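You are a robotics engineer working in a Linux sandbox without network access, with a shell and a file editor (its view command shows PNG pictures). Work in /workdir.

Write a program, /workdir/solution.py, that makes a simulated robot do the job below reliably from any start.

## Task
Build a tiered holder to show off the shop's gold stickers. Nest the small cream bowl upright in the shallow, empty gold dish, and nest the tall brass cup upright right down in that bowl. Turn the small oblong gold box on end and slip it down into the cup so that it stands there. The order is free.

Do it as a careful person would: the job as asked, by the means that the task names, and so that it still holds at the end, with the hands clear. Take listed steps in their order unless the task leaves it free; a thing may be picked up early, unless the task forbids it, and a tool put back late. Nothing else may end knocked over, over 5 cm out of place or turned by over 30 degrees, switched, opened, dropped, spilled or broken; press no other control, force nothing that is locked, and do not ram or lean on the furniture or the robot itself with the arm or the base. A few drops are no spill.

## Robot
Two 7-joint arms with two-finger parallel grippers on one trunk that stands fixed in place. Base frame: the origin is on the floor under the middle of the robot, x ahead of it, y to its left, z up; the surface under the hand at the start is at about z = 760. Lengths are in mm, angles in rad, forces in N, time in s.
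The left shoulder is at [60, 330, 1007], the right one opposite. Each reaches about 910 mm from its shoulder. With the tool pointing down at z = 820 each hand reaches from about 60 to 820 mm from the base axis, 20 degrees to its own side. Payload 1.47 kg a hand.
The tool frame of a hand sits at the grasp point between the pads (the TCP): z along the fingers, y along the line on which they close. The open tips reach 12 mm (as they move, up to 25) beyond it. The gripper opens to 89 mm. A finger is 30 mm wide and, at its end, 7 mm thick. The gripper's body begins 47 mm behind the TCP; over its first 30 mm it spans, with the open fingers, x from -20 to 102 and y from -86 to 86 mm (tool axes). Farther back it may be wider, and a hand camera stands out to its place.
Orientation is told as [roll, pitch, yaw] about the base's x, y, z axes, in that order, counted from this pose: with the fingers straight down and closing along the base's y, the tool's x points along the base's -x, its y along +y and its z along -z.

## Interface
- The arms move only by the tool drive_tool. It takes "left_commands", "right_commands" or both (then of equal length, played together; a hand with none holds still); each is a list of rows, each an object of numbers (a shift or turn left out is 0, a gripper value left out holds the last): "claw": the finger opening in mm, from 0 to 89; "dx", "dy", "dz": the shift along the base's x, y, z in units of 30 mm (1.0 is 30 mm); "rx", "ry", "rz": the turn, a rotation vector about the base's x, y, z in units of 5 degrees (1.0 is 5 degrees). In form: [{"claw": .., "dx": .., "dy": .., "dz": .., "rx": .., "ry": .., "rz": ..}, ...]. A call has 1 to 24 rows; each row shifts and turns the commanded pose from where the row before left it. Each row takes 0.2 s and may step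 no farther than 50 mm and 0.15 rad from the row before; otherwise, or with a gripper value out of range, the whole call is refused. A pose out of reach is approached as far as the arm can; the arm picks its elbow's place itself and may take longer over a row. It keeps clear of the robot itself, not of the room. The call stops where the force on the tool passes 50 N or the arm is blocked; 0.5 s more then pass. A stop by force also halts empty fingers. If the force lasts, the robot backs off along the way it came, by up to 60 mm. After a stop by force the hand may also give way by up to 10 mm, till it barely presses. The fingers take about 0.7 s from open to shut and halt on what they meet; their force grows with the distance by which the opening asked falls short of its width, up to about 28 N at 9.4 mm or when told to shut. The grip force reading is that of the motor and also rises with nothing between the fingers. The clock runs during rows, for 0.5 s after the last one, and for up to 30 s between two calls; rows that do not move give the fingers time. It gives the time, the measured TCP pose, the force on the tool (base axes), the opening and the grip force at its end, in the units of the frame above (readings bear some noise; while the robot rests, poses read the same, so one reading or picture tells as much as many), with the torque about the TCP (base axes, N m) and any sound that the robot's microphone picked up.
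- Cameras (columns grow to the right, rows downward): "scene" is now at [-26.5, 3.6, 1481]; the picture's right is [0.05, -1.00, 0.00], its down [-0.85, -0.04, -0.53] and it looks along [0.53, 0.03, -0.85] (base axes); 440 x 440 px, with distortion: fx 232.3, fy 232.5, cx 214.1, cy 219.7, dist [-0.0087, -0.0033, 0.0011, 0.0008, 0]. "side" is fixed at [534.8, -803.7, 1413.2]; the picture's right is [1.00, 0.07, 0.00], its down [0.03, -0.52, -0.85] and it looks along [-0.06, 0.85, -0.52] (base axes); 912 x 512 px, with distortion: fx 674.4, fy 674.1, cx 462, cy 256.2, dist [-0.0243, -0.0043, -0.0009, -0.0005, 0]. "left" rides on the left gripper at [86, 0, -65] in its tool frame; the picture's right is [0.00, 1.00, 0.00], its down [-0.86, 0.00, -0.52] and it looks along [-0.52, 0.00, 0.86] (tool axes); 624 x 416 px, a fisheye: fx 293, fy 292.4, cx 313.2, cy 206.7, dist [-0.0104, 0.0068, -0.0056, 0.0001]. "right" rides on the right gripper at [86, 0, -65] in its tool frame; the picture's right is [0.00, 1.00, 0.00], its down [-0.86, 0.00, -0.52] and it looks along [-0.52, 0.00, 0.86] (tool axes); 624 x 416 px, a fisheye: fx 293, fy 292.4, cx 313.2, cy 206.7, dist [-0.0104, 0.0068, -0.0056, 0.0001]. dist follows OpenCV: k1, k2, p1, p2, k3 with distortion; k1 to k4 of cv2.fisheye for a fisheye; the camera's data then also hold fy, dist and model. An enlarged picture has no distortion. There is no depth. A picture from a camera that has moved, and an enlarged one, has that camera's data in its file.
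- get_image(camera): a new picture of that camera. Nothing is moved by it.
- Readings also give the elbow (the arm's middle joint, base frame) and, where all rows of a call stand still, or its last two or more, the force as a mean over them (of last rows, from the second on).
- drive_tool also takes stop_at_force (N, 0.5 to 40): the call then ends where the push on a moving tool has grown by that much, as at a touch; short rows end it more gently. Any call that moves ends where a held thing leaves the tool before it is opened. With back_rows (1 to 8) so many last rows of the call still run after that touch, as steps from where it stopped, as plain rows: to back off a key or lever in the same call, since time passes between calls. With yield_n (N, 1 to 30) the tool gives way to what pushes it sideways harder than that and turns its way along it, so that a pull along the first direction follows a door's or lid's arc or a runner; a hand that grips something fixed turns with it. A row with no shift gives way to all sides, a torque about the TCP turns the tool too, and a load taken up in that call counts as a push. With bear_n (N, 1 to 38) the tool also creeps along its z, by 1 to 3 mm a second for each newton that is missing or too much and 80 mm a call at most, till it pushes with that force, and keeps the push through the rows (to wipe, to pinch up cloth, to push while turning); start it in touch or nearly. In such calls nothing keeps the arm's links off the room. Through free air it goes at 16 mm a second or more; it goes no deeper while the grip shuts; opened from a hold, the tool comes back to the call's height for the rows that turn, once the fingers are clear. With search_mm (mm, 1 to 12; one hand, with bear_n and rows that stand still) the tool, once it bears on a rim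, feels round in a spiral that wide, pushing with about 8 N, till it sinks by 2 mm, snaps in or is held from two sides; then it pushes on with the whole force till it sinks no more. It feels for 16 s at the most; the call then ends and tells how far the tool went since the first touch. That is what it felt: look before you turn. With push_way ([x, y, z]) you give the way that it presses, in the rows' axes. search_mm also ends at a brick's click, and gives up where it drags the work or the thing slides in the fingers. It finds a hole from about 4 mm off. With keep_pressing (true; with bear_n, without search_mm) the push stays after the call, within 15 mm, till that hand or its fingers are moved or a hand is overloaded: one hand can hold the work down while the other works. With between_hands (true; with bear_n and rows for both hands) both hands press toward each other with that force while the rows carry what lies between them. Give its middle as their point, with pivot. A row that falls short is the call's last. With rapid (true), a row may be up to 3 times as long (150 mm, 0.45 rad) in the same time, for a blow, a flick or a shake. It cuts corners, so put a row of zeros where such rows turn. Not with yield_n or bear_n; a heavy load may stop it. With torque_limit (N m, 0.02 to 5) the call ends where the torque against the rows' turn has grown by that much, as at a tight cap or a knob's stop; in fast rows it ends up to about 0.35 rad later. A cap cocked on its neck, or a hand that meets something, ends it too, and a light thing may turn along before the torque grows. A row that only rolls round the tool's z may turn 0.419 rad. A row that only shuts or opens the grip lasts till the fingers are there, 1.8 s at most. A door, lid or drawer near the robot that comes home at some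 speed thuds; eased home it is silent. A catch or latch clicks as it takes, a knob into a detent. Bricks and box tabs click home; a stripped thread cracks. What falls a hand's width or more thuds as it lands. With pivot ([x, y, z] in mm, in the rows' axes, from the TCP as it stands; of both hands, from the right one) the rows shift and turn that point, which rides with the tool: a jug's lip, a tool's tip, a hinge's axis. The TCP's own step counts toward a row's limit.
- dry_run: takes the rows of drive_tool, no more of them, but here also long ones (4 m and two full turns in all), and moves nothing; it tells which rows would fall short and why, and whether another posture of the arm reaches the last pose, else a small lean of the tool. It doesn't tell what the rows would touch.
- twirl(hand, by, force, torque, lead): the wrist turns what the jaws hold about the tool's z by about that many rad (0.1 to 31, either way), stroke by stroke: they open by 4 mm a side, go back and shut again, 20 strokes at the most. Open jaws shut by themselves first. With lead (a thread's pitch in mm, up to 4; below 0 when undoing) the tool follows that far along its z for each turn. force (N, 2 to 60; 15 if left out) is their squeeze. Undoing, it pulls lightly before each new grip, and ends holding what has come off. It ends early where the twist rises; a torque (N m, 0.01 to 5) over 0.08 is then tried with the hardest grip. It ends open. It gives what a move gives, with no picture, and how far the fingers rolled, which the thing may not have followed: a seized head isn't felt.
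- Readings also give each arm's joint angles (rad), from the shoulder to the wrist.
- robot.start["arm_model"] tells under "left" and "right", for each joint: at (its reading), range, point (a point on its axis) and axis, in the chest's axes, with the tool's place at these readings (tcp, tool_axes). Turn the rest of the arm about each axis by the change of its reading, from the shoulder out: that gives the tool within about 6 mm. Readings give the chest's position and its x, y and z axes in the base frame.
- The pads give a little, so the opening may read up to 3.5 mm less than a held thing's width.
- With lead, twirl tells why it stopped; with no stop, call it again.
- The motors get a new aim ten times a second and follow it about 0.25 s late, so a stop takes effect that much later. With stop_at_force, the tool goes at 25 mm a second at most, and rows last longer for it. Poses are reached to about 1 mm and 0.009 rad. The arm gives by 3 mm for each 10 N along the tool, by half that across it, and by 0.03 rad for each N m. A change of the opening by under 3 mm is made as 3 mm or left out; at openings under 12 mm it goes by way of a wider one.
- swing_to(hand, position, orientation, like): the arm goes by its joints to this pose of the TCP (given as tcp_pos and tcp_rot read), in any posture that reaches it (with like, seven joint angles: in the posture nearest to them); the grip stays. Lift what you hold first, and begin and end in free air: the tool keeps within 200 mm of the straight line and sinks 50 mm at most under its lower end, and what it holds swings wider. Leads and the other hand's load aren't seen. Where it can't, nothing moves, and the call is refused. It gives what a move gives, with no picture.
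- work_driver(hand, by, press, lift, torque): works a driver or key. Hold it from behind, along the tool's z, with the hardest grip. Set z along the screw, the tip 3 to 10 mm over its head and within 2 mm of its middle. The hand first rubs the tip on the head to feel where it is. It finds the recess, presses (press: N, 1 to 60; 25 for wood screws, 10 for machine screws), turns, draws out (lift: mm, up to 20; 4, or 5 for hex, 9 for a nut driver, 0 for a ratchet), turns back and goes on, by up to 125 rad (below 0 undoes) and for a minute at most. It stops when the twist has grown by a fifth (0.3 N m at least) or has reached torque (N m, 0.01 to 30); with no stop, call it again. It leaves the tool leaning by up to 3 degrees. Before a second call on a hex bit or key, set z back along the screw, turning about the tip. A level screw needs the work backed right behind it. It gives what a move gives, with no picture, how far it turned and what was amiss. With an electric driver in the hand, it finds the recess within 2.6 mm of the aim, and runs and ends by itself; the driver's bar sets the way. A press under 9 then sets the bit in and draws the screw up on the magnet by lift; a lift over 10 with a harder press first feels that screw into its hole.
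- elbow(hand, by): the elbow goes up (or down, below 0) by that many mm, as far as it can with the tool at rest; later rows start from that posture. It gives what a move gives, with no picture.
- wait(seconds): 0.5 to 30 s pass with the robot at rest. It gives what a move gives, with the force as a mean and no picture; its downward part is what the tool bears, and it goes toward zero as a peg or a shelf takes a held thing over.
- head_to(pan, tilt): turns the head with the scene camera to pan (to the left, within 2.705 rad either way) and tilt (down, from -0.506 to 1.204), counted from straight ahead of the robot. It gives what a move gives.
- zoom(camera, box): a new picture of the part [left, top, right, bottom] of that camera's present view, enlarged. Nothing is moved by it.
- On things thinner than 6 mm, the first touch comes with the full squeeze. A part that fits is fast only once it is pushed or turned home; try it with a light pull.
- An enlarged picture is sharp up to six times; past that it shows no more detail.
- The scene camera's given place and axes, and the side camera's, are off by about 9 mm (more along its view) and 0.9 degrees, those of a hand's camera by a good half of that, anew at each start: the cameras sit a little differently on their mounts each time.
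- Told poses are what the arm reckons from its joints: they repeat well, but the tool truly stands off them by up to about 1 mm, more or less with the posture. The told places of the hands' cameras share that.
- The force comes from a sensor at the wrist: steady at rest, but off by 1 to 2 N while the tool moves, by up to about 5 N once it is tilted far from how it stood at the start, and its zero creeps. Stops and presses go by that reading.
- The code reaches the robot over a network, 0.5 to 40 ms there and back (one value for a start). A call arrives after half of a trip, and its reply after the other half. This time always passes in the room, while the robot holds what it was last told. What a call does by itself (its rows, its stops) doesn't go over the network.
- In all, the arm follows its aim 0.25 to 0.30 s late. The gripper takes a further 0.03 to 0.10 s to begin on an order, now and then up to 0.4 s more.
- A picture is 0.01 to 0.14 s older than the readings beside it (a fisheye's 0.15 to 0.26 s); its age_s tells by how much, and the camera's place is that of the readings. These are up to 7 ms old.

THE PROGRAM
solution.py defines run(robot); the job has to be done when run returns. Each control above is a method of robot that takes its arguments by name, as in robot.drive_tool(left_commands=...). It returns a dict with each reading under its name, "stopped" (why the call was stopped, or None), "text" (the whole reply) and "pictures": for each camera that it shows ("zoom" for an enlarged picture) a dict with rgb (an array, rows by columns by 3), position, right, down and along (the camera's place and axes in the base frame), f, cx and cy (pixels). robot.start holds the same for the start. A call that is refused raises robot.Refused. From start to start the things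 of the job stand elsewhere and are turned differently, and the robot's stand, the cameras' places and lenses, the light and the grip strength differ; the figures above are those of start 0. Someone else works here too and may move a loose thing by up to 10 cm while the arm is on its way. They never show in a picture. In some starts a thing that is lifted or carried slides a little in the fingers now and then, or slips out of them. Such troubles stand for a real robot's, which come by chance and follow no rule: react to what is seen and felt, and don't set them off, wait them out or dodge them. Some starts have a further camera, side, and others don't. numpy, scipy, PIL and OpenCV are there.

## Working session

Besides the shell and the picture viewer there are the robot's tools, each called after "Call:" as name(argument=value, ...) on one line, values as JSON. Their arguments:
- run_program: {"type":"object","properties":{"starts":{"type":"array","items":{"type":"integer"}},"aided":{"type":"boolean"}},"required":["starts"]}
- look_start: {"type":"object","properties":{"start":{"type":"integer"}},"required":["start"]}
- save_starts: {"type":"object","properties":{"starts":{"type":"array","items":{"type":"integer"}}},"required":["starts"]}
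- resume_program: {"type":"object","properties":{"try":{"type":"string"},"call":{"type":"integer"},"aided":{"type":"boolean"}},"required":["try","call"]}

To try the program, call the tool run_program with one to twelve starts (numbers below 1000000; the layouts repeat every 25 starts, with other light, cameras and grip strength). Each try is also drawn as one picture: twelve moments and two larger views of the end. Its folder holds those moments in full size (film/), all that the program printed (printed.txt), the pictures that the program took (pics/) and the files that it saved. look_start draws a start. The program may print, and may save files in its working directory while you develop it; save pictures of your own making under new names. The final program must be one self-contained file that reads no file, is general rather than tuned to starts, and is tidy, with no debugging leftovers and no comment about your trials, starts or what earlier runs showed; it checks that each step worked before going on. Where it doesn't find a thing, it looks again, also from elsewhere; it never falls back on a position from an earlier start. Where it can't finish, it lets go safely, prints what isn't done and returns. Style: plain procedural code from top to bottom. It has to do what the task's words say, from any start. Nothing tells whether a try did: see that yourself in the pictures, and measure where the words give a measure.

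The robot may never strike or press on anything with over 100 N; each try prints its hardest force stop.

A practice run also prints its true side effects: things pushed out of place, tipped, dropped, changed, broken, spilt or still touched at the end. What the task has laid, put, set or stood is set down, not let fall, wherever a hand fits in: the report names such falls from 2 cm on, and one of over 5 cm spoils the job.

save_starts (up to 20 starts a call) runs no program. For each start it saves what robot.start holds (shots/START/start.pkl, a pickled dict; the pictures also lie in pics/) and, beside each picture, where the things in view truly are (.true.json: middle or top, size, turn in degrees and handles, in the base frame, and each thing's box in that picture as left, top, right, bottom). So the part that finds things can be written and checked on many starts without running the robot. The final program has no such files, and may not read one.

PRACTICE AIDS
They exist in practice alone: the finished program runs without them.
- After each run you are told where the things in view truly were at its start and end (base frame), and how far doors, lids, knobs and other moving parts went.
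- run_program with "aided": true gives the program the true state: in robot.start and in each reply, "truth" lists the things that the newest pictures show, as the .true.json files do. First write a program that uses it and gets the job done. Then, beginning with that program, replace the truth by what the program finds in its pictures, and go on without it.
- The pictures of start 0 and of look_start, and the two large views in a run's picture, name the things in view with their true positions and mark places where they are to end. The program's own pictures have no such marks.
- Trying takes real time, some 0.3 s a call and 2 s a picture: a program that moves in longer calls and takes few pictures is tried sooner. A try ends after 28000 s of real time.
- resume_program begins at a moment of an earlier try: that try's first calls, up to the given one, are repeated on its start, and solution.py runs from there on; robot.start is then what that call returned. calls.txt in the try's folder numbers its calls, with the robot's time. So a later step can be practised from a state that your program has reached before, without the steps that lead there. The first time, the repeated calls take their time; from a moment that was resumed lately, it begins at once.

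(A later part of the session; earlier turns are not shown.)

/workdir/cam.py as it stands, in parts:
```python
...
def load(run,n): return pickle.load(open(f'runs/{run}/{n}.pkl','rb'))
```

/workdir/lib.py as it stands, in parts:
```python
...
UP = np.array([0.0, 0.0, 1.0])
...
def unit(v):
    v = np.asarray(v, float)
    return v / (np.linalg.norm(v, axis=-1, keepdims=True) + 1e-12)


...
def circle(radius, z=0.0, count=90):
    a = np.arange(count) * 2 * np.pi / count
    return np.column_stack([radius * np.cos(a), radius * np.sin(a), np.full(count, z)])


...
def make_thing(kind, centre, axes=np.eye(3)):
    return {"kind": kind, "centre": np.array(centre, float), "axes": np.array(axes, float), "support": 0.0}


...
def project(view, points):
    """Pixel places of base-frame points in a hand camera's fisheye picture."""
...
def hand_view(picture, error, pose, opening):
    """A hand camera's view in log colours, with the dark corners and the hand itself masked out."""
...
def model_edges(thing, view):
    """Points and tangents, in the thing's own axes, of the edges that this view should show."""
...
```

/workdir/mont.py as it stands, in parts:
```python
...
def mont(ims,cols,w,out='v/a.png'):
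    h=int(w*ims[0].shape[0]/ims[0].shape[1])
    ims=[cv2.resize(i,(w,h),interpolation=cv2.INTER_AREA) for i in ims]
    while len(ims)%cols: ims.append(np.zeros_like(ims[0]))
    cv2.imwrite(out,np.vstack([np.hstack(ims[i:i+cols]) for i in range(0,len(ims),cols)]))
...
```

Call:
run_program(starts=[3,6], aided=true)

```text
start 3: the program ran to its end; ended at 407 s after 303 calls; force stops 0; side effects: none; picture: runs/008_start3/film.png
truly, at the start (base frame, mm): small bowl middle [290.0, -234.0, 784.0], turned -164.0 degrees; coin dish top [356.0, -3.0, 762.0], turned 154.0 degrees; brass cup middle [322.0, 244.0, 810.0], turned -34.0 degrees; bead bowl top [290.0, -234.0, 765.0], turned -164.0 degrees; gold sticker box middle [817.0, 33.0, 775.0], turned -92.0 degrees; brass cup top [322.0, 244.0, 764.0], turned -34.0 degrees; sticker pack middle [496.0, 195.0, 817.0], turned -90.0 degrees; sticker pack middle [524.0, 200.0, 819.0], turned -90.0 degrees; sticker pack middle [538.0, 205.0, 821.0], turned -90.0 degrees; sticker pack middle [552.0, 213.0, 817.0], turned -90.0 degrees; sticker pack middle [582.0, 182.0, 825.0], turned -90.0 degrees; sticker pack middle [566.0, 198.0, 817.0], turned -90.0 degrees; wooden rubber stamp middle [490.0, -150.0, 799.0], turned -90.0 degrees; sticker pack middle [595.0, 195.0, 819.0], turned -90.0 degrees; sticker pack middle [609.0, 184.0, 822.0], turned -90.0 degrees; clear tray middle [552.0, 198.0, 785.0], turned -90.0 degrees
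truly, at the end (base frame, mm): small bowl middle [341.0, 27.0, 788.0], turned -163.0 degrees; coin dish top [344.0, 23.0, 762.0], turned 156.0 degrees; brass cup middle [340.0, 27.0, 831.0], turned -37.0 degrees; bead bowl top [341.0, 27.0, 769.0], turned -163.0 degrees; gold sticker box middle [342.0, 28.0, 835.0], turned -53.0 degrees; brass cup top [341.0, 27.0, 785.0], turned -37.0 degrees; wrapping cloth middle [339.0, -631.0, 760.0], its own corners [[183.0, -472.0, 761.0], [181.0, -775.0, 761.0], [485.0, -783.0, 761.0], [487.0, -481.0, 761.0]], 100% lying open; polishing block middle [400.0, 800.0, 786.0], turned -90.0 degrees; box lid middle [265.0, 885.0, 857.0], turned -87.0 degrees; eraser middle [485.0, 725.0, 766.0], turned -20.0 degrees; postal scale tare button middle [529.0, -705.0, 779.0], slid to -0.0 (shut 0.0, open 2.0); backing card middle [540.0, -410.0, 761.0], turned -92.0 degrees; gift box middle [265.0, 885.0, 808.0], turned -87.0 degrees; card drawer middle [380.0, 683.0, 659.0], slid to 0.0 (shut 0.0, open 300.0)
truly, parts that move: stamp frame slides from 0 (shut) to 14 (open) mm: -0 at the start, -0 to -0 on the way, -0 at the end; wrapping drawer slides from 0 (shut) to 300 (open) mm: 0 at the start, 0 to 0 on the way, 0 at the end; postal scale tare button slides from 0 (shut) to 2 (open) mm: -0 at the start, -0 to -0 on the way, -0 at the end; card drawer slides from 0 (shut) to 300 (open) mm: 0 at the start, 0 to 0 on the way, 0 at the end; tape drawer slides from 0 (shut) to 300 (open) mm: 0 at the start, 0 to 0 on the way, 0 at the end
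The bowl is in the dish.
The cup is in the bowl.
The box is in the cup.

start 6: the program ran to its end; ended at 259 s after 187 calls; force stops 0; side effects: none; picture: runs/008_start6/film.png
truly, at the start (base frame, mm): small bowl middle [307.0, -253.0, 784.0], turned 72.0 degrees; coin dish top [339.0, 16.0, 762.0], turned -6.0 degrees; brass cup middle [266.0, 180.0, 810.0], turned 75.0 degrees; bead bowl top [307.0, -253.0, 765.0], turned 72.0 degrees; gold sticker box middle [817.0, 33.0, 775.0], turned -92.0 degrees; brass cup top [266.0, 180.0, 764.0], turned 75.0 degrees; sticker pack middle [496.0, 195.0, 817.0], turned -90.0 degrees; sticker pack middle [524.0, 200.0, 819.0], turned -90.0 degrees; sticker pack middle [538.0, 205.0, 821.0], turned -90.0 degrees; sticker pack middle [552.0, 213.0, 817.0], turned -90.0 degrees; sticker pack middle [566.0, 198.0, 817.0], turned -90.0 degrees; sticker pack middle [582.0, 182.0, 825.0], turned -90.0 degrees; sticker pack middle [595.0, 195.0, 819.0], turned -90.0 degrees; sticker pack middle [609.0, 184.0, 822.0], turned -90.0 degrees; clear tray middle [552.0, 198.0, 785.0], turned -90.0 degrees; wooden rubber stamp middle [490.0, -150.0, 799.0], turned -90.0 degrees
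truly, at the end (base frame, mm): small bowl middle [341.0, 16.0, 788.0], turned 72.0 degrees; coin dish top [339.0, 16.0, 762.0], turned -6.0 degrees; brass cup middle [340.0, 16.0, 831.0], turned 77.0 degrees; bead bowl top [341.0, 16.0, 769.0], turned 72.0 degrees; gold sticker box middle [342.0, 15.0, 835.0], turned -51.0 degrees; brass cup top [341.0, 16.0, 785.0], turned 77.0 degrees; wrapping cloth middle [339.0, -631.0, 760.0], its own corners [[183.0, -472.0, 761.0], [181.0, -775.0, 761.0], [485.0, -783.0, 761.0], [487.0, -481.0, 761.0]], 100% lying open; polishing block middle [400.0, 800.0, 786.0], turned -90.0 degrees; box lid middle [265.0, 885.0, 857.0], turned -87.0 degrees; eraser middle [485.0, 725.0, 766.0], turned -20.0 degrees; postal scale tare button middle [529.0, -705.0, 779.0], slid to -0.0 (shut 0.0, open 2.0); backing card middle [540.0, -410.0, 761.0], turned -92.0 degrees; gift box middle [265.0, 885.0, 808.0], turned -87.0 degrees; card drawer middle [380.0, 683.0, 659.0], slid to 0.0 (shut 0.0, open 300.0)
truly, parts that move: card drawer slides from 0 (shut) to 300 (open) mm: 0 at the start, 0 to 0 on the way, 0 at the end; wrapping drawer slides from 0 (shut) to 300 (open) mm: 0 at the start, 0 to 0 on the way, 0 at the end; postal scale tare button slides from 0 (shut) to 2 (open) mm: -0 at the start, -0 to -0 on the way, -0 at the end; tape drawer slides from 0 (shut) to 300 (open) mm: 0 at the start, 0 to 0 on the way, 0 at the end
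The bowl is in the dish.
The cup is in the bowl.
The box is in the cup.
```

```bash
cd /workdir && cut -c1-230 runs/008_start3/log.txt; echo; cut -c1-230 runs/008_start6/log.txt; ls runs/008_start3 | tail -12; du -sh runs/008_start3; df -h . | tail -1
```

```text
  25.4 calib [-2.5 -2.4  1.3] [-0.7 -0.4 -0.6] 1063 dt 3.96
  53.8 calib [-0.1 -2.1  9.9] [ 0.3 -0.   0.2] 914 dt 2.6
  53.8 recognise [1, 2, 3] dish [356.7  -2.4 777.4] lean 0.9 sup 0.97 shown 1.00 | err [0.6 0.7 0.5] true tilt 0 z [760.0, 778.0] dt 1.39
  53.8 recognise [1, 2, 3] bowl [ 289.4 -233.4  808.7] lean 1.0 sup 0.97 shown 0.97 | err [-0.9  0.7  1. ] true tilt 0 z [760.0, 809.0] dt 1.35
  53.8 recognise [1, 2, 3] cup [323.2 244.9 860.4] lean 1.7 sup 0.88 shown 1.00 | err [-0.3  0.7  0.4] true tilt 0 z [760.0, 860.0] dt 2.81
  53.8 recognise [1, 2, 3] box [816.3  33.1 775.2] lean 89.5 sup 0.81 shown 1.00 | err [-0.7  0.1  0.2] true tilt 0 z [760.0, 791.0] dt 7.92
  53.8 map dt 2.03
  78.1 recognise [15, 16] dish [356.1  -3.3 778.7] lean 2.0 sup 1.00 shown 1.00 | err [ 0.4 -0.2  1.7] true tilt 0 z [760.0, 778.0] dt 0.37
  87.2 recognise [17, 18] bowl [ 290.2 -234.8  810.6] lean 1.0 sup 1.00 shown 1.00 | err [-0.1 -0.5  2.9] true tilt 0 z [760.0, 809.0] dt 0.38
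 103.1 picked right [ 330.8 -199.5  815.2] [310.   -0.1 -11.9] w 6.5 q [ 0.5 -0.1  0.   2.7 -0.1  0.8 -1.7] bowl [ 289.8 -234.3  808.8] lean 0.8 sup 1.00 shown 0.97 | err [ 0.1 -0.1  1.1] true tilt 0 z [760.0, 809.0] dt 1.39
 107.8 carried right [397.3  31.  846.9] [309.9   0.2 -12.7] w 6.5 q [ 0.6  0.4  0.2  1.9 -0.   1.1 -1.4] dt 0.15
 108.8 held 20 bowl [357.3  -6.8 838.7] lean 1.7 sup 1.00 shown 0.70 | err [ 1.7 -4.2 -2. ] true tilt 0 z [792.0, 841.0]
 108.8 base dish [356.2  -1.9 778.3] lean 1.9 sup 1.00 shown 0.44 | err [0.4 1.2 1.3] true tilt 0 z [760.0, 778.0]
 110.8 held 21 bowl [355.9  -2.3 840.7] lean 0.6 sup 1.00 shown 0.70 | err [ 1.8 -4.5 -2. ] true tilt 1 z [793.0, 844.0]
 110.8 base dish [356.2  -2.1 778.1] lean 1.8 sup 1.00 shown 0.43 | err [0.4 1.  1.1] true tilt 0 z [760.0, 778.0]
 113.1   stop: stopped in row 6 (right hand): the force on the tool changed by as much as was asked; the 
 114.9 let go right [396.2  36.4 820.2] [309.8  -0.1 -11.2] w 6.5 q [ 0.7  0.4  0.2  1.9 -0.1  1.  -1.4] foot [356.2  -2.2 762.6] F [0.3, -0.3, -0.6]
 125.3 recognise [22, 23] bowl [354.6   1.8 813.9] lean 0.7 sup 1.00 shown 0.93 | err [-0.6 -0.3  2.2] true tilt 0 z [764.0, 813.0] dt 0.38
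 125.3 >> The bowl is in the dish.
 134.9 recognise [24, 25] cup [322.8 243.7 857.7] lean 1.6 sup 0.91 shown 1.00 | err [-0.6 -0.2 -2.3] true tilt 0 z [760.0, 860.0] dt 0.54
 150.2 picked left [362.4 230.1 857.3] [69.6 -0.2  0.4] w 5.9 q [ 0.3 -0.3 -0.   2.7 -0.   0.8 -1.6] cup [322.7 244.2 859.6] lean 0.9 sup 0.93 shown 0.98 | err [-0.   0.2 -0.3] true tilt 0 z [760.0, 860.0] dt 4.4
 155.7 carried left [394.9 -12.7 927. ] [69.8 -0.4 -0.2] w 5.9 q [ 0.5  0.1  0.3  2.1 -0.   1.  -1.1] dt 0.21
 156.7 held 27 cup [357.8   1.4 929.6] lean 0.5 sup 0.82 shown 0.71 | err [0.2 0.6 0.6] true tilt 1 z [828.0, 930.0]
 156.7 base bowl [355.6   1.2 813.9] lean 0.8 sup 1.00 shown 0.53 | err [ 0.3 -1.   2.2] true tilt 0 z [764.0, 813.0]
 159.8   stop: stopped in row 5 (left hand): the force on the tool changed by as much as was asked; the c
 161.4 let go left [392.3 -13.7 880.2] [69.7 -0.5 -0.1] w 5.9 q [ 0.5  0.1  0.3  2.1 -0.1  0.9 -1.1] foot [356.1   0.9 783.1] F [0.0, 0.9, -1.6]
 171.0 recognise [28, 29] cup [355.1   0.9 880. ] lean 7.1 sup 1.00 shown 1.00 | err [-2.9  4.3 -0.7] true tilt 2 z [780.0, 883.0] dt 0.57
 182.3 picked left [314.3   1.1 883.8] [90.3 -5.6  3. ] w 6.8 q [ 0.9  0.  -0.   2.3 -0.   1.  -0.6] cup [354.5   2.8 881.1] lean 1.8 sup 0.99 shown 0.97 | err [ 0.4 -0.5  0.1] true tilt 2 z [780.0, 883.0] dt 2.08
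 185.7 carried left [315.7  -1.  932.1] [90.2 -6.8  4. ] w 6.5 q [ 0.9 -0.  -0.   2.2 -0.   1.2 -0.6] dt 0.21
 186.7 held 31 cup [354.3   1.7 928. ] lean 3.2 sup 0.86 shown 0.74 | err [0.6 0.8 0.1] true tilt 3 z [825.0, 931.0]
 186.7 base bowl [349.2   2.9 814. ] lean 0.8 sup 1.00 shown 0.53 | err [-0.1 -1.3  2.3] true tilt 0 z [764.0, 813.0]
 189.7   stop: stopped in row 6 (left hand): the force on the tool changed by as much as was asked; the c
 191.5 let go left [310.6   0.9 883.2] [90.5 -7.   0.6] w 6.5 q [ 0.9  0.   0.   2.3 -0.1  1.  -0.6] foot [349.8   3.9 781.5] F [0.0, 0.3, -2.0]
 199.9 recognise [32, 33] cup [350.6   1.3 879.8] lean 6.8 sup 0.99 shown 1.00 | err [-1.1  3.6 -0.9] true tilt 1 z [780.0, 882.0] dt 0.59
 213.3 picked left [343.9  41.3 885.8] [9.9 1.6 6.4] w 6.5 q [ 0.8 -0.  -0.   2.3 -0.   1.  -2.1] cup [350.8   2.3 880.7] lean 2.2 sup 0.99 shown 0.97 | err [ 0.2  0.3 -0.3] true tilt 1 z [780.0, 882.0] dt 2.55
 216.6 carried left [341.8  41.9 932.7] [9.7 0.  5.3] w 6.5 q [ 0.8 -0.1 -0.   2.3 -0.1  1.1 -2.1] dt 0.19
 217.7 held 35 cup [339.8  11.5 936.2] lean 6.5 sup 0.83 shown 0.71 | err [-14.3   5.8   8.6] true tilt 5 z [823.0, 934.0]
 217.7 base bowl [343.9  13.5 814.1] lean 0.8 sup 0.93 shown 0.31 | err [-3.4  0.3  2.4] true tilt 0 z [764.0, 813.0]
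 221.0 held 36 cup [354.4   4.5 921.5] lean 6.9 sup 0.80 shown 0.74 | err [ 1.  -0.5 -0.2] true tilt 7 z [815.0, 929.0]
 221.0 base bowl [345.8  12.8 813.9] lean 0.7 sup 1.00 shown 0.62 | err [-1.4 -0.3  2.2] true tilt 0 z [764.0, 813.0]
 224.5 held 37 cup [345.6  13.4 928. ] lean 0.2 sup 0.82 shown 0.72 | err [ 0.7  0.3 -0. ] true tilt 0 z [828.0, 928.0]
 224.5 base bowl [345.6  13.  813.9] lean 0.7 sup 1.00 shown 0.53 | err [-1.7 -0.1  2.2] true tilt 0 z [764.0, 813.0]
 227.5   stop: stopped in row 6 (left hand): the force on the tool changed by as much as was asked; the c
 229.3 let go left [338.5  51.8 882.9] [10.   1.   0.3] w 6.5 q [ 0.8 -0.1 -0.   2.4  0.   0.8 -2.2] foot [346.6  13.  781.9] F [0.9, 0.5, -1.2]
 239.5 recognise [38, 39] cup [347.   10.4 879.5] lean 5.7 sup 0.99 shown 1.00 | err [-1.1  3.  -1.2] true tilt 1 z [780.0, 882.0] dt 0.54
 252.6 picked left [339.   50.9 884. ] [12.2  1.3  4.9] w 6.5 q [ 0.8 -0.1 -0.   2.4 -0.   0.9 -2.1] cup [347.3  11.5 880.7] lean 1.9 sup 0.98 shown 0.97 | err [ 0.2  0.6 -0.2] true tilt 1 z [780.0, 882.0] dt 1.73
 256.3 carried left [337.   52.2 931.4] [12.3  0.4  3.5] w 5.9 q [ 0.8 -0.2 -0.   2.3 -0.   1.  -2.1] dt 0.17
 257.3 held 41 cup [345.8  13.9 926.4] lean 3.1 sup 0.81 shown 0.73 | err [ 1.4 -0.3 -0.5] true tilt 3 z [823.0, 930.0]
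 257.3 base bowl [343.6  19.6 813.9] lean 0.7 sup 1.00 shown 0.52 | err [-0.7  0.5  2.2] true tilt 0 z [764.0, 813.0]
 260.3   stop: stopped in row 6 (left hand): the force on the tool changed by as much as was asked; the c
 262.1 let go left [334.9  57.8 884.4] [12.2  0.6  0.5] w 5.9 q [ 0.8 -0.1 -0.   2.5  0.   0.8 -2.1] foot [343.5  20.1 781.8] F [0.7, 0.3, -1.4]
 272.4 recognise [42, 43] cup [345.1  16.1 879.5] lean 7.0 sup 0.99 shown 1.00 | err [-2.1  2.3 -1.2] true tilt 2 z [779.0, 883.0] dt 0.46
 285.0 picked left [337.   57.8 885. ] [12.4  2.1  6.3] w 5.9 q [ 0.8 -0.1 -0.   2.4 -0.   1.  -2.1] cup [345.4  17.3 880.7] lean 3.3 sup 0.98 shown 0.96 | err [-0.7  0.3 -0.3] true tilt 2 z [779.0, 883.0] dt 1.37
 289.2 carried left [336.3  60.3 929.9] [12.3  0.2  3.6] w 5.9 q [ 0.8 -0.2  0.   2.3 -0.   1.  -2.1] dt 0.19
 290.2 held 45 cup [334.5  30.2 934.9] lean 6.0 sup 0.81 shown 0.72 | err [-14.7   5.5   8.2] true tilt 4 z [824.0, 931.0]
 290.2 base bowl [338.4  28.2 813.9] lean 0.7 sup 0.81 shown 0.36 | err [-2.9  1.   2.2] true tilt 0 z [764.0, 813.0]
 293.4 held 46 cup [348.7  20.4 921.6] lean 7.1 sup 0.82 shown 0.72 | err [1.3 0.  0. ] true tilt 7 z [815.0, 929.0]
 293.4 base bowl [340.3  27.1 813.8] lean 0.7 sup 1.00 shown 0.61 | err [-0.9 -0.   2.1] true tilt 0 z [764.0, 813.0]
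 296.7 held 47 cup [340.4  27.4 928. ] lean 0.8 sup 0.83 shown 0.72 | err [ 0.9 -0.1  0. ] true tilt 0 z [828.0, 929.0]
 296.7 base bowl [340.1  27.1 813.7] lean 0.7 sup 1.00 shown 0.52 | err [-1.1 -0.1  2. ] true tilt 0 z [764.0, 813.0]
 299.7   stop: stopped in row 6 (left hand): the force on the tool changed by as much as was asked; the c
 301.4 let go left [332.2  65.9 881.9] [12.5  1.1  0.2] w 5.9 q [ 0.8 -0.2 -0.   2.5  0.   0.8 -2.2] foot [341.5  26.9 781.8] F [0.7, 0.2, -1.5]
 311.6 recognise [48, 49] cup [340.8  25.1 879.3] lean 4.3 sup 1.00 shown 1.00 | err [-0.8  1.8 -1.5] true tilt 1 z [780.0, 882.0] dt 0.59
 311.6 >> The cup is in the bowl.
 319.4 recognise [50, 51] box [817.1  33.  777.3] lean 88.9 sup 1.00 shown 1.00 | err [ 0.1 -0.   2.3] true tilt 0 z [760.0, 791.0] dt 1.81
 335.6 picked left [802.2  33.1 793.8] [176.9  36.9  -1.7] w 37.2 q [ 0.5  1.1 -0.1  1.1 -0.4  0.4  0.8] box [817.2  33.  777.1] lean 89.0 sup 1.00 shown 1.00 | err [0.2 0.  2.1] true tilt 0 z [760.0, 791.0] dt 2.75
 347.0 carried left [312.5 240.1 839.2] [216.7 -51.7   0.5] w 37.2 q [ 1.1  0.4 -1.2  2.3  0.7  1.6  0.1] dt 0.17
 348.1 held 53 box [294.5 224.6 823.2] lean 4.1 sup 0.93 shown 0.61 | err [-0.5 -1.4  0.2] true tilt 89 z [773.0, 874.0]
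 350.0 held 54 box [300.2 229.5 823.5] lean 0.2 sup 0.93 shown 0.61 | err [-0.8 -2.5 -0.5] true tilt 85 z [772.0, 875.0]
 351.8   stop: stopped in row 6 (left hand): the force on the tool changed by as much as was asked; the c
 353.5 let go left [317.6 245.8 829.3] [216.2 -47.9   1.1] w 37.2 q [ 1.1  0.4 -1.2  2.4  0.7  1.5  0.1] foot [300.2 230.5 760.9] F [0.2, 0.2, -1.3]
 364.3 recognise [55, 56] box [303.7 233.8 810. ] lean 0.6 sup 0.93 shown 1.00 | err [-0.3 -0.2 -0. ] true tilt 90 z [760.0, 860.0] dt 1.79
 376.5 picked left [304.1 233.5 857.6] [127.1  -0.7  -0.1] w 30.4 q [ 0.4 -0.6  0.   2.9 -0.   0.8 -0.5] box [303.9 233.9 810.1] lean 0.7 sup 0.94 shown 1.00 | err [-0.1 -0.1  0.1] true tilt 90 z [760.0, 860.0] dt 0.99
 383.1 carried left [339.4  31.4 992.2] [127.2  -0.1  -0.1] w 30.4 q [ 0.5 -0.2  0.3  2.2  0.1  1.2 -0.2] dt 0.18
 384.1 held 58 box [337.9  32.3 938.2] lean 1.3 sup 1.00 shown 0.67 | err [-1.1  0.3 -0.8] true tilt 90 z [889.0, 989.0]
 384.1 base cup [341.3  25.4 880.2] lean 1.6 sup 0.99 shown 0.87 | err [ 0.4 -0.2 -0.7] true tilt 1 z [780.0, 882.0]
 389.7   stop: stopped in row 4 (left hand): the force on the tool changed by as much as was asked; the c
 391.0 let go left [341.7  28.7 891.7] [127.2  -0.1  -0.1] w 30.4 q [ 0.5 -0.1  0.3  2.4  0.   0.9 -0.1] foot [341.2  28.5 787.5] F [0.0, 0.0, 0.1]
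 400.7 recognise [59, 60] box [342.1  28.  835.4] lean 1.2 sup 0.90 shown 1.00 | err [0.1 0.  0.4] true tilt 90 z [785.0, 885.0] dt 1.79
 400.7 >> The box is in the cup.
 407.0 end cpu 63.38
 407.0 FINAL {'dish': ([344.0, 23.0, 769.0], 0), 'bowl': ([341.0, 27.0, 788.0], 0), 'cup': ([340.0, 27.0, 831.0], 0), 'box': ([342.0, 28.0, 835.0], 90)}

  23.7 calib [  2.9   1.2 -10.5] [ 0.   0.2 -0.1] 897 dt 3.33
  52.4 calib [-1.3  1.3 11.5] [ 0.4  0.1 -0.7] 1349 dt 3.79
  52.4 recognise [1, 2, 3] dish [340.2  15.6 777.3] lean 0.8 sup 0.97 shown 1.00 | err [ 1.1 -0.4  0.3] true tilt 0 z [760.0, 778.0] dt 1.35
  52.4 recognise [1, 2, 3] bowl [ 307.6 -253.5  809.3] lean 1.5 sup 1.00 shown 1.00 | err [-0.  -0.4  1.6] true tilt 0 z [760.0, 809.0] dt 1.44
  52.4 recognise [1, 2, 3] cup [266.7 179.3 860. ] lean 0.2 sup 0.82 shown 0.98 | err [ 0.5 -0.7  0. ] true tilt 0 z [760.0, 860.0] dt 2.84
  52.4 recognise [1, 2, 3] box [816.3  31.8 776.4] lean 89.8 sup 0.82 shown 1.00 | err [-0.7 -1.2  1.4] true tilt 0 z [760.0, 791.0] dt 8.15
  52.4 map dt 2.08
  78.0 recognise [15, 16] dish [339.4  14.6 778.3] lean 0.9 sup 1.00 shown 1.00 | err [ 0.4 -1.3  1.3] true tilt 0 z [760.0, 778.0] dt 0.36
  87.9 recognise [17, 18] bowl [ 307.2 -253.6  810. ] lean 1.8 sup 1.00 shown 1.00 | err [-0.5 -0.8  2.3] true tilt 0 z [760.0, 809.0] dt 0.37
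 100.4 picked right [ 348.8 -218.8  817.5] [130.5   0.   12. ] w 6.0 q [ 0.4 -0.1  0.1  2.6 -0.1  0.8  1.3] bowl [ 306.9 -253.7  810. ] lean 0.3 sup 1.00 shown 0.96 | err [-0.2 -0.6  2.3] true tilt 0 z [760.0, 809.0] dt 1.45
 107.4 carried right [381.4  49.4 848.5] [130.4   0.1  11.7] w 6.0 q [ 0.6  0.4  0.3  1.9 -0.1  1.1  1.8] dt 0.19
 108.4 held 20 bowl [338.2  16.5 840. ] lean 1.1 sup 0.91 shown 0.64 | err [-0.7  1.1  1.3] true tilt 1 z [790.0, 841.0]
 108.4 base dish [339.7  15.9 778.4] lean 0.7 sup 1.00 shown 0.42 | err [ 0.8 -0.   1.4] true tilt 0 z [760.0, 778.0]
 110.6   stop: stopped in row 5 (right hand): the force on the tool changed by as much as was asked; the 
 112.2 let go right [382.5  49.7 821.6] [130.4   0.5  12. ] w 6.0 q [ 0.6  0.4  0.3  1.9 -0.1  1.   1.8] foot [339.5  15.9 765.1] F [-0.4, -0.6, -1.4]
 122.9 recognise [21, 22] bowl [340.2  14.7 815.1] lean 0.3 sup 1.00 shown 0.92 | err [ 0.1 -0.4  3.4] true tilt 0 z [764.0, 813.0] dt 0.27
 122.9 >> The bowl is in the dish.
 129.7 recognise [23, 24] cup [267.3 179.9 860.1] lean 2.3 sup 0.98 shown 0.96 | err [ 1.1 -2.   0.1] true tilt 0 z [760.0, 860.0] dt 0.47
 148.8 picked left [299.  151.5 857.6] [230.4  -0.1  -0.1] w 6.0 q [ 0.6 -0.4  0.1  2.8  0.   0.8  1.5] cup [266.6 178.7 859.5] lean 0.4 sup 0.96 shown 0.94 | err [ 0.3 -1.2 -0.5] true tilt 0 z [760.0, 860.0] dt 4.3
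 154.2 carried left [372.2 -13.3 927.6] [230.    0.1   0.4] w 6.0 q [ 0.6  0.   0.2  2.1 -0.   1.   1.7] dt 0.2
 155.2 held 26 cup [342.1  11.6 929.5] lean 1.1 sup 0.83 shown 0.71 | err [-0.3 -2.1  0.5] true tilt 1 z [829.0, 930.0]
 155.2 base bowl [341.3  13.9 814.8] lean 0.4 sup 1.00 shown 0.52 | err [ 1.2 -1.2  3.1] true tilt 0 z [764.0, 813.0]
 158.9   stop: stopped in row 6 (left hand): the force on the tool changed by as much as was asked; the c
 160.6 let go left [370.1  -8.6 879.8] [230.1  -0.1   0.4] w 6.0 q [ 0.6  0.1  0.2  2.2 -0.   0.8  1.7] foot [340.8  14.  782.1] F [-0.4, -1.0, -1.6]
 169.6 recognise [27, 28] cup [339.7  14.2 880.3] lean 0.9 sup 0.98 shown 1.00 | err [ 0.4 -1.5 -0.7] true tilt 1 z [780.0, 882.0] dt 0.44
 169.6 >> The cup is in the bowl.
 177.1 recognise [29, 30] box [817.1  31.3 777. ] lean 88.8 sup 1.00 shown 0.97 | err [ 0.1 -1.7  2. ] true tilt 0 z [760.0, 791.0] dt 1.76
 192.9 picked left [802.7  32.4 793.4] [179.3  36.9   1.9] w 37.6 q [ 0.5  1.1 -0.1  1.2 -0.4  0.3  0.7] box [817.2  31.3 776.5] lean 89.0 sup 1.00 shown 0.99 | err [ 0.2 -1.7  1.5] true tilt 0 z [760.0, 791.0] dt 2.97
 203.7 carried left [312.7 211.5 838.6] [219.7 -51.9  -0.3] w 37.6 q [ 0.9  0.3 -1.   2.4  0.7  1.5  0.2] dt 0.2
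 204.7 held 32 box [297.6 197.6 823.1] lean 2.0 sup 0.94 shown 0.59 | err [-0.4 -2.4  0.1] true tilt 89 z [773.0, 874.0]
 206.3   stop: stopped in row 6 (left hand): the force on the tool changed by as much as was asked; the c
 207.9 let go left [313.8 213.  826.3] [218.9 -50.4   0.7] w 37.6 q [ 0.9  0.3 -0.9  2.4  0.7  1.5  0.2] foot [299.5 200.1 760. ] F [0.1, -0.2, 0.2]
 217.7 recognise [33, 34] box [302.  202.7 809.3] lean 0.4 sup 0.97 shown 1.00 | err [-0.  -1.3 -0.7] true tilt 90 z [760.0, 860.0] dt 1.65
 229.0 picked left [301.7 202.9 857.1] [128.6  -0.4   0. ] w 30.4 q [ 0.5 -0.5  0.   2.9  0.   0.8 -0.4] box [302.  202.7 809.4] lean 0.4 sup 0.97 shown 1.00 | err [ 0.  -1.3 -0.6] true tilt 90 z [760.0, 860.0] dt 0.78
 235.5 carried left [341.2  15.4 992.1] [128.8   0.1   0.3] w 30.4 q [ 0.6 -0.2  0.3  2.2  0.1  1.2 -0.1] dt 0.14
 236.5 held 36 box [340.   14.9 944. ] lean 0.7 sup 1.00 shown 0.64 | err [-1.  -0.1 -1. ] true tilt 90 z [895.0, 995.0]
 236.5 base cup [340.   14.5 881.1] lean 1.3 sup 0.99 shown 0.86 | err [ 1.1 -1.8  0.2] true tilt 1 z [780.0, 882.0]
 241.9   stop: stopped in row 6 (left hand): the force on the tool changed by as much as was asked; the c
 243.7 let go left [342.3  15.  882.2] [128.8   0.1   0.3] w 30.4 q [ 0.6 -0.   0.3  2.3  0.   0.8 -0.1] foot [342.2  14.  784.2] F [0.1, -0.1, 0.3]
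 253.3 recognise [37, 38] box [342.4  13.8 835. ] lean 2.0 sup 0.97 shown 1.00 | err [ 0.4 -1.2  0. ] true tilt 89 z [785.0, 886.0] dt 1.78
 253.3 >> The box is in the cup.
 258.6 end cpu 45.49
 258.6 FINAL {'dish': ([339.0, 16.0, 769.0], 0), 'bowl': ([341.0, 16.0, 788.0], 0), 'cup': ([340.0, 16.0, 831.0], 1), 'box': ([342.0, 15.0, 835.0], 89)}
v049.pkl
v050.pkl
v051.pkl
v052.pkl
v053.pkl
v054.pkl
v055.pkl
v056.pkl
v057.pkl
v058.pkl
v059.pkl
v060.pkl
44M	runs/008_start3
/dev/vda        252G  2.2G   80G   3% /
```

View /workdir/runs/008_start3/film.png

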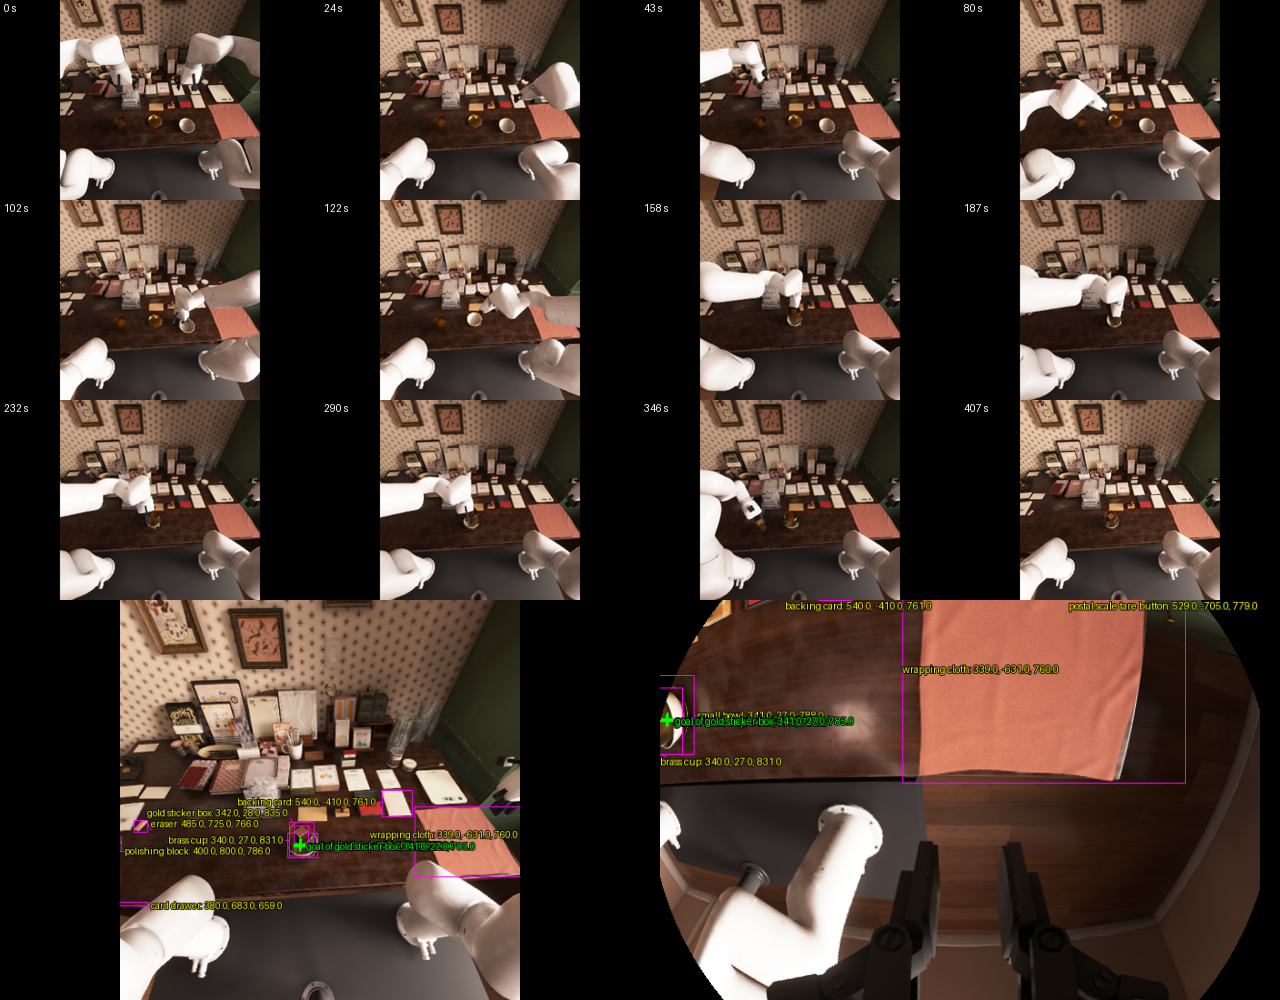

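```bash
cd /workdir && cat > dv.py <<'EOF'
from lib import *; from mont import mont; import pickle,time,glob,re
np.set_printoptions(precision=1,suppress=True,linewidth=190)
NAME={'dish':'coin dish','bowl':'small bowl','cup':'brass cup','box':'gold sticker box'}
MID={'dish':8,'bowl':23.7,'cup':50,'box':0}
def V(run,n):
    d=pickle.load(open(f'runs/{run}/v{n:03d}.pkl','rb')); d['pic']['rgb']=cv2.imdecode(d['pic']['rgb'],1)
    e=d['error']
    if not e.any():
        for k in range(15,200):
            try: o=pickle.load(open(f'runs/{run}/v{k:03d}.pkl','rb'))
            except FileNotFoundError: break
            if o['hand']==d['hand'] and o['error'].any(): e=o['error']; break
    v=hand_view(d['pic'],e,d['pose'],d['w']); v.update(T=d['T'],pose=d['pose'],n=n,w=d['w'],hand=d['hand']); return v
def true(v,k):
    t=v['T'][NAME[k]]; return make_thing(k,np.array(t['centre'])+UP*MID[k])
def err(v,t): return t['centre']-t['axes'][:,2]*MID[t['kind']]-v['T'][NAME[t['kind']]]['centre']
def draw(v,things,gamma=0.7,zoom=1,every=2):
    im=(255*(v['picture']['rgb'][:,:,::-1]/255)**gamma).astype('uint8').copy()
    im[v['mask']==0]//=2; im[v['mask']==0,0]+=70
    im=cv2.resize(im,None,fx=zoom,fy=zoom,interpolation=cv2.INTER_CUBIC)
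    for t,c in zip(things,[(0,255,0),(0,0,255),(255,255,0),(255,0,255)]):
        p,_=model_edges(t,v)
        for q in project(v,t['centre']+p@t['axes'].T)[::every]: cv2.circle(im,tuple(np.round(((q+.5)*zoom-.5)*4).astype(int)),5,c,-1,shift=2)
    return im
def crop(v,t,things,half=130,zoom=2,**k):
    c=project(v,(t['centre']-t['axes'][:,2]*MID[t['kind']]*.6)[None])[0]*zoom
    return cv2.getRectSubPix(draw(v,things,zoom=zoom,**k),(2*half*zoom,2*half*zoom),tuple(map(float,c)))
EOF
cat > t13.py <<'EOF'
from dv import *
r='008_start3'; ims=[]
for n,k in [(28,'cup'),(29,'cup'),(20,'bowl'),(27,'cup'),(35,'cup'),(53,'box')]:
    v=V(r,n); t=true(v,k)
    if k=='box':
        y=v['pose'][1][:,1].copy(); y[2]=0; y=unit(y); t['axes']=np.column_stack([y,np.cross(UP,y),UP])
    ims.append(crop(v,t,[t],150,every=3))
mont(ims,3,600)
EOF
python t13.py
```

```text
(no output)
```

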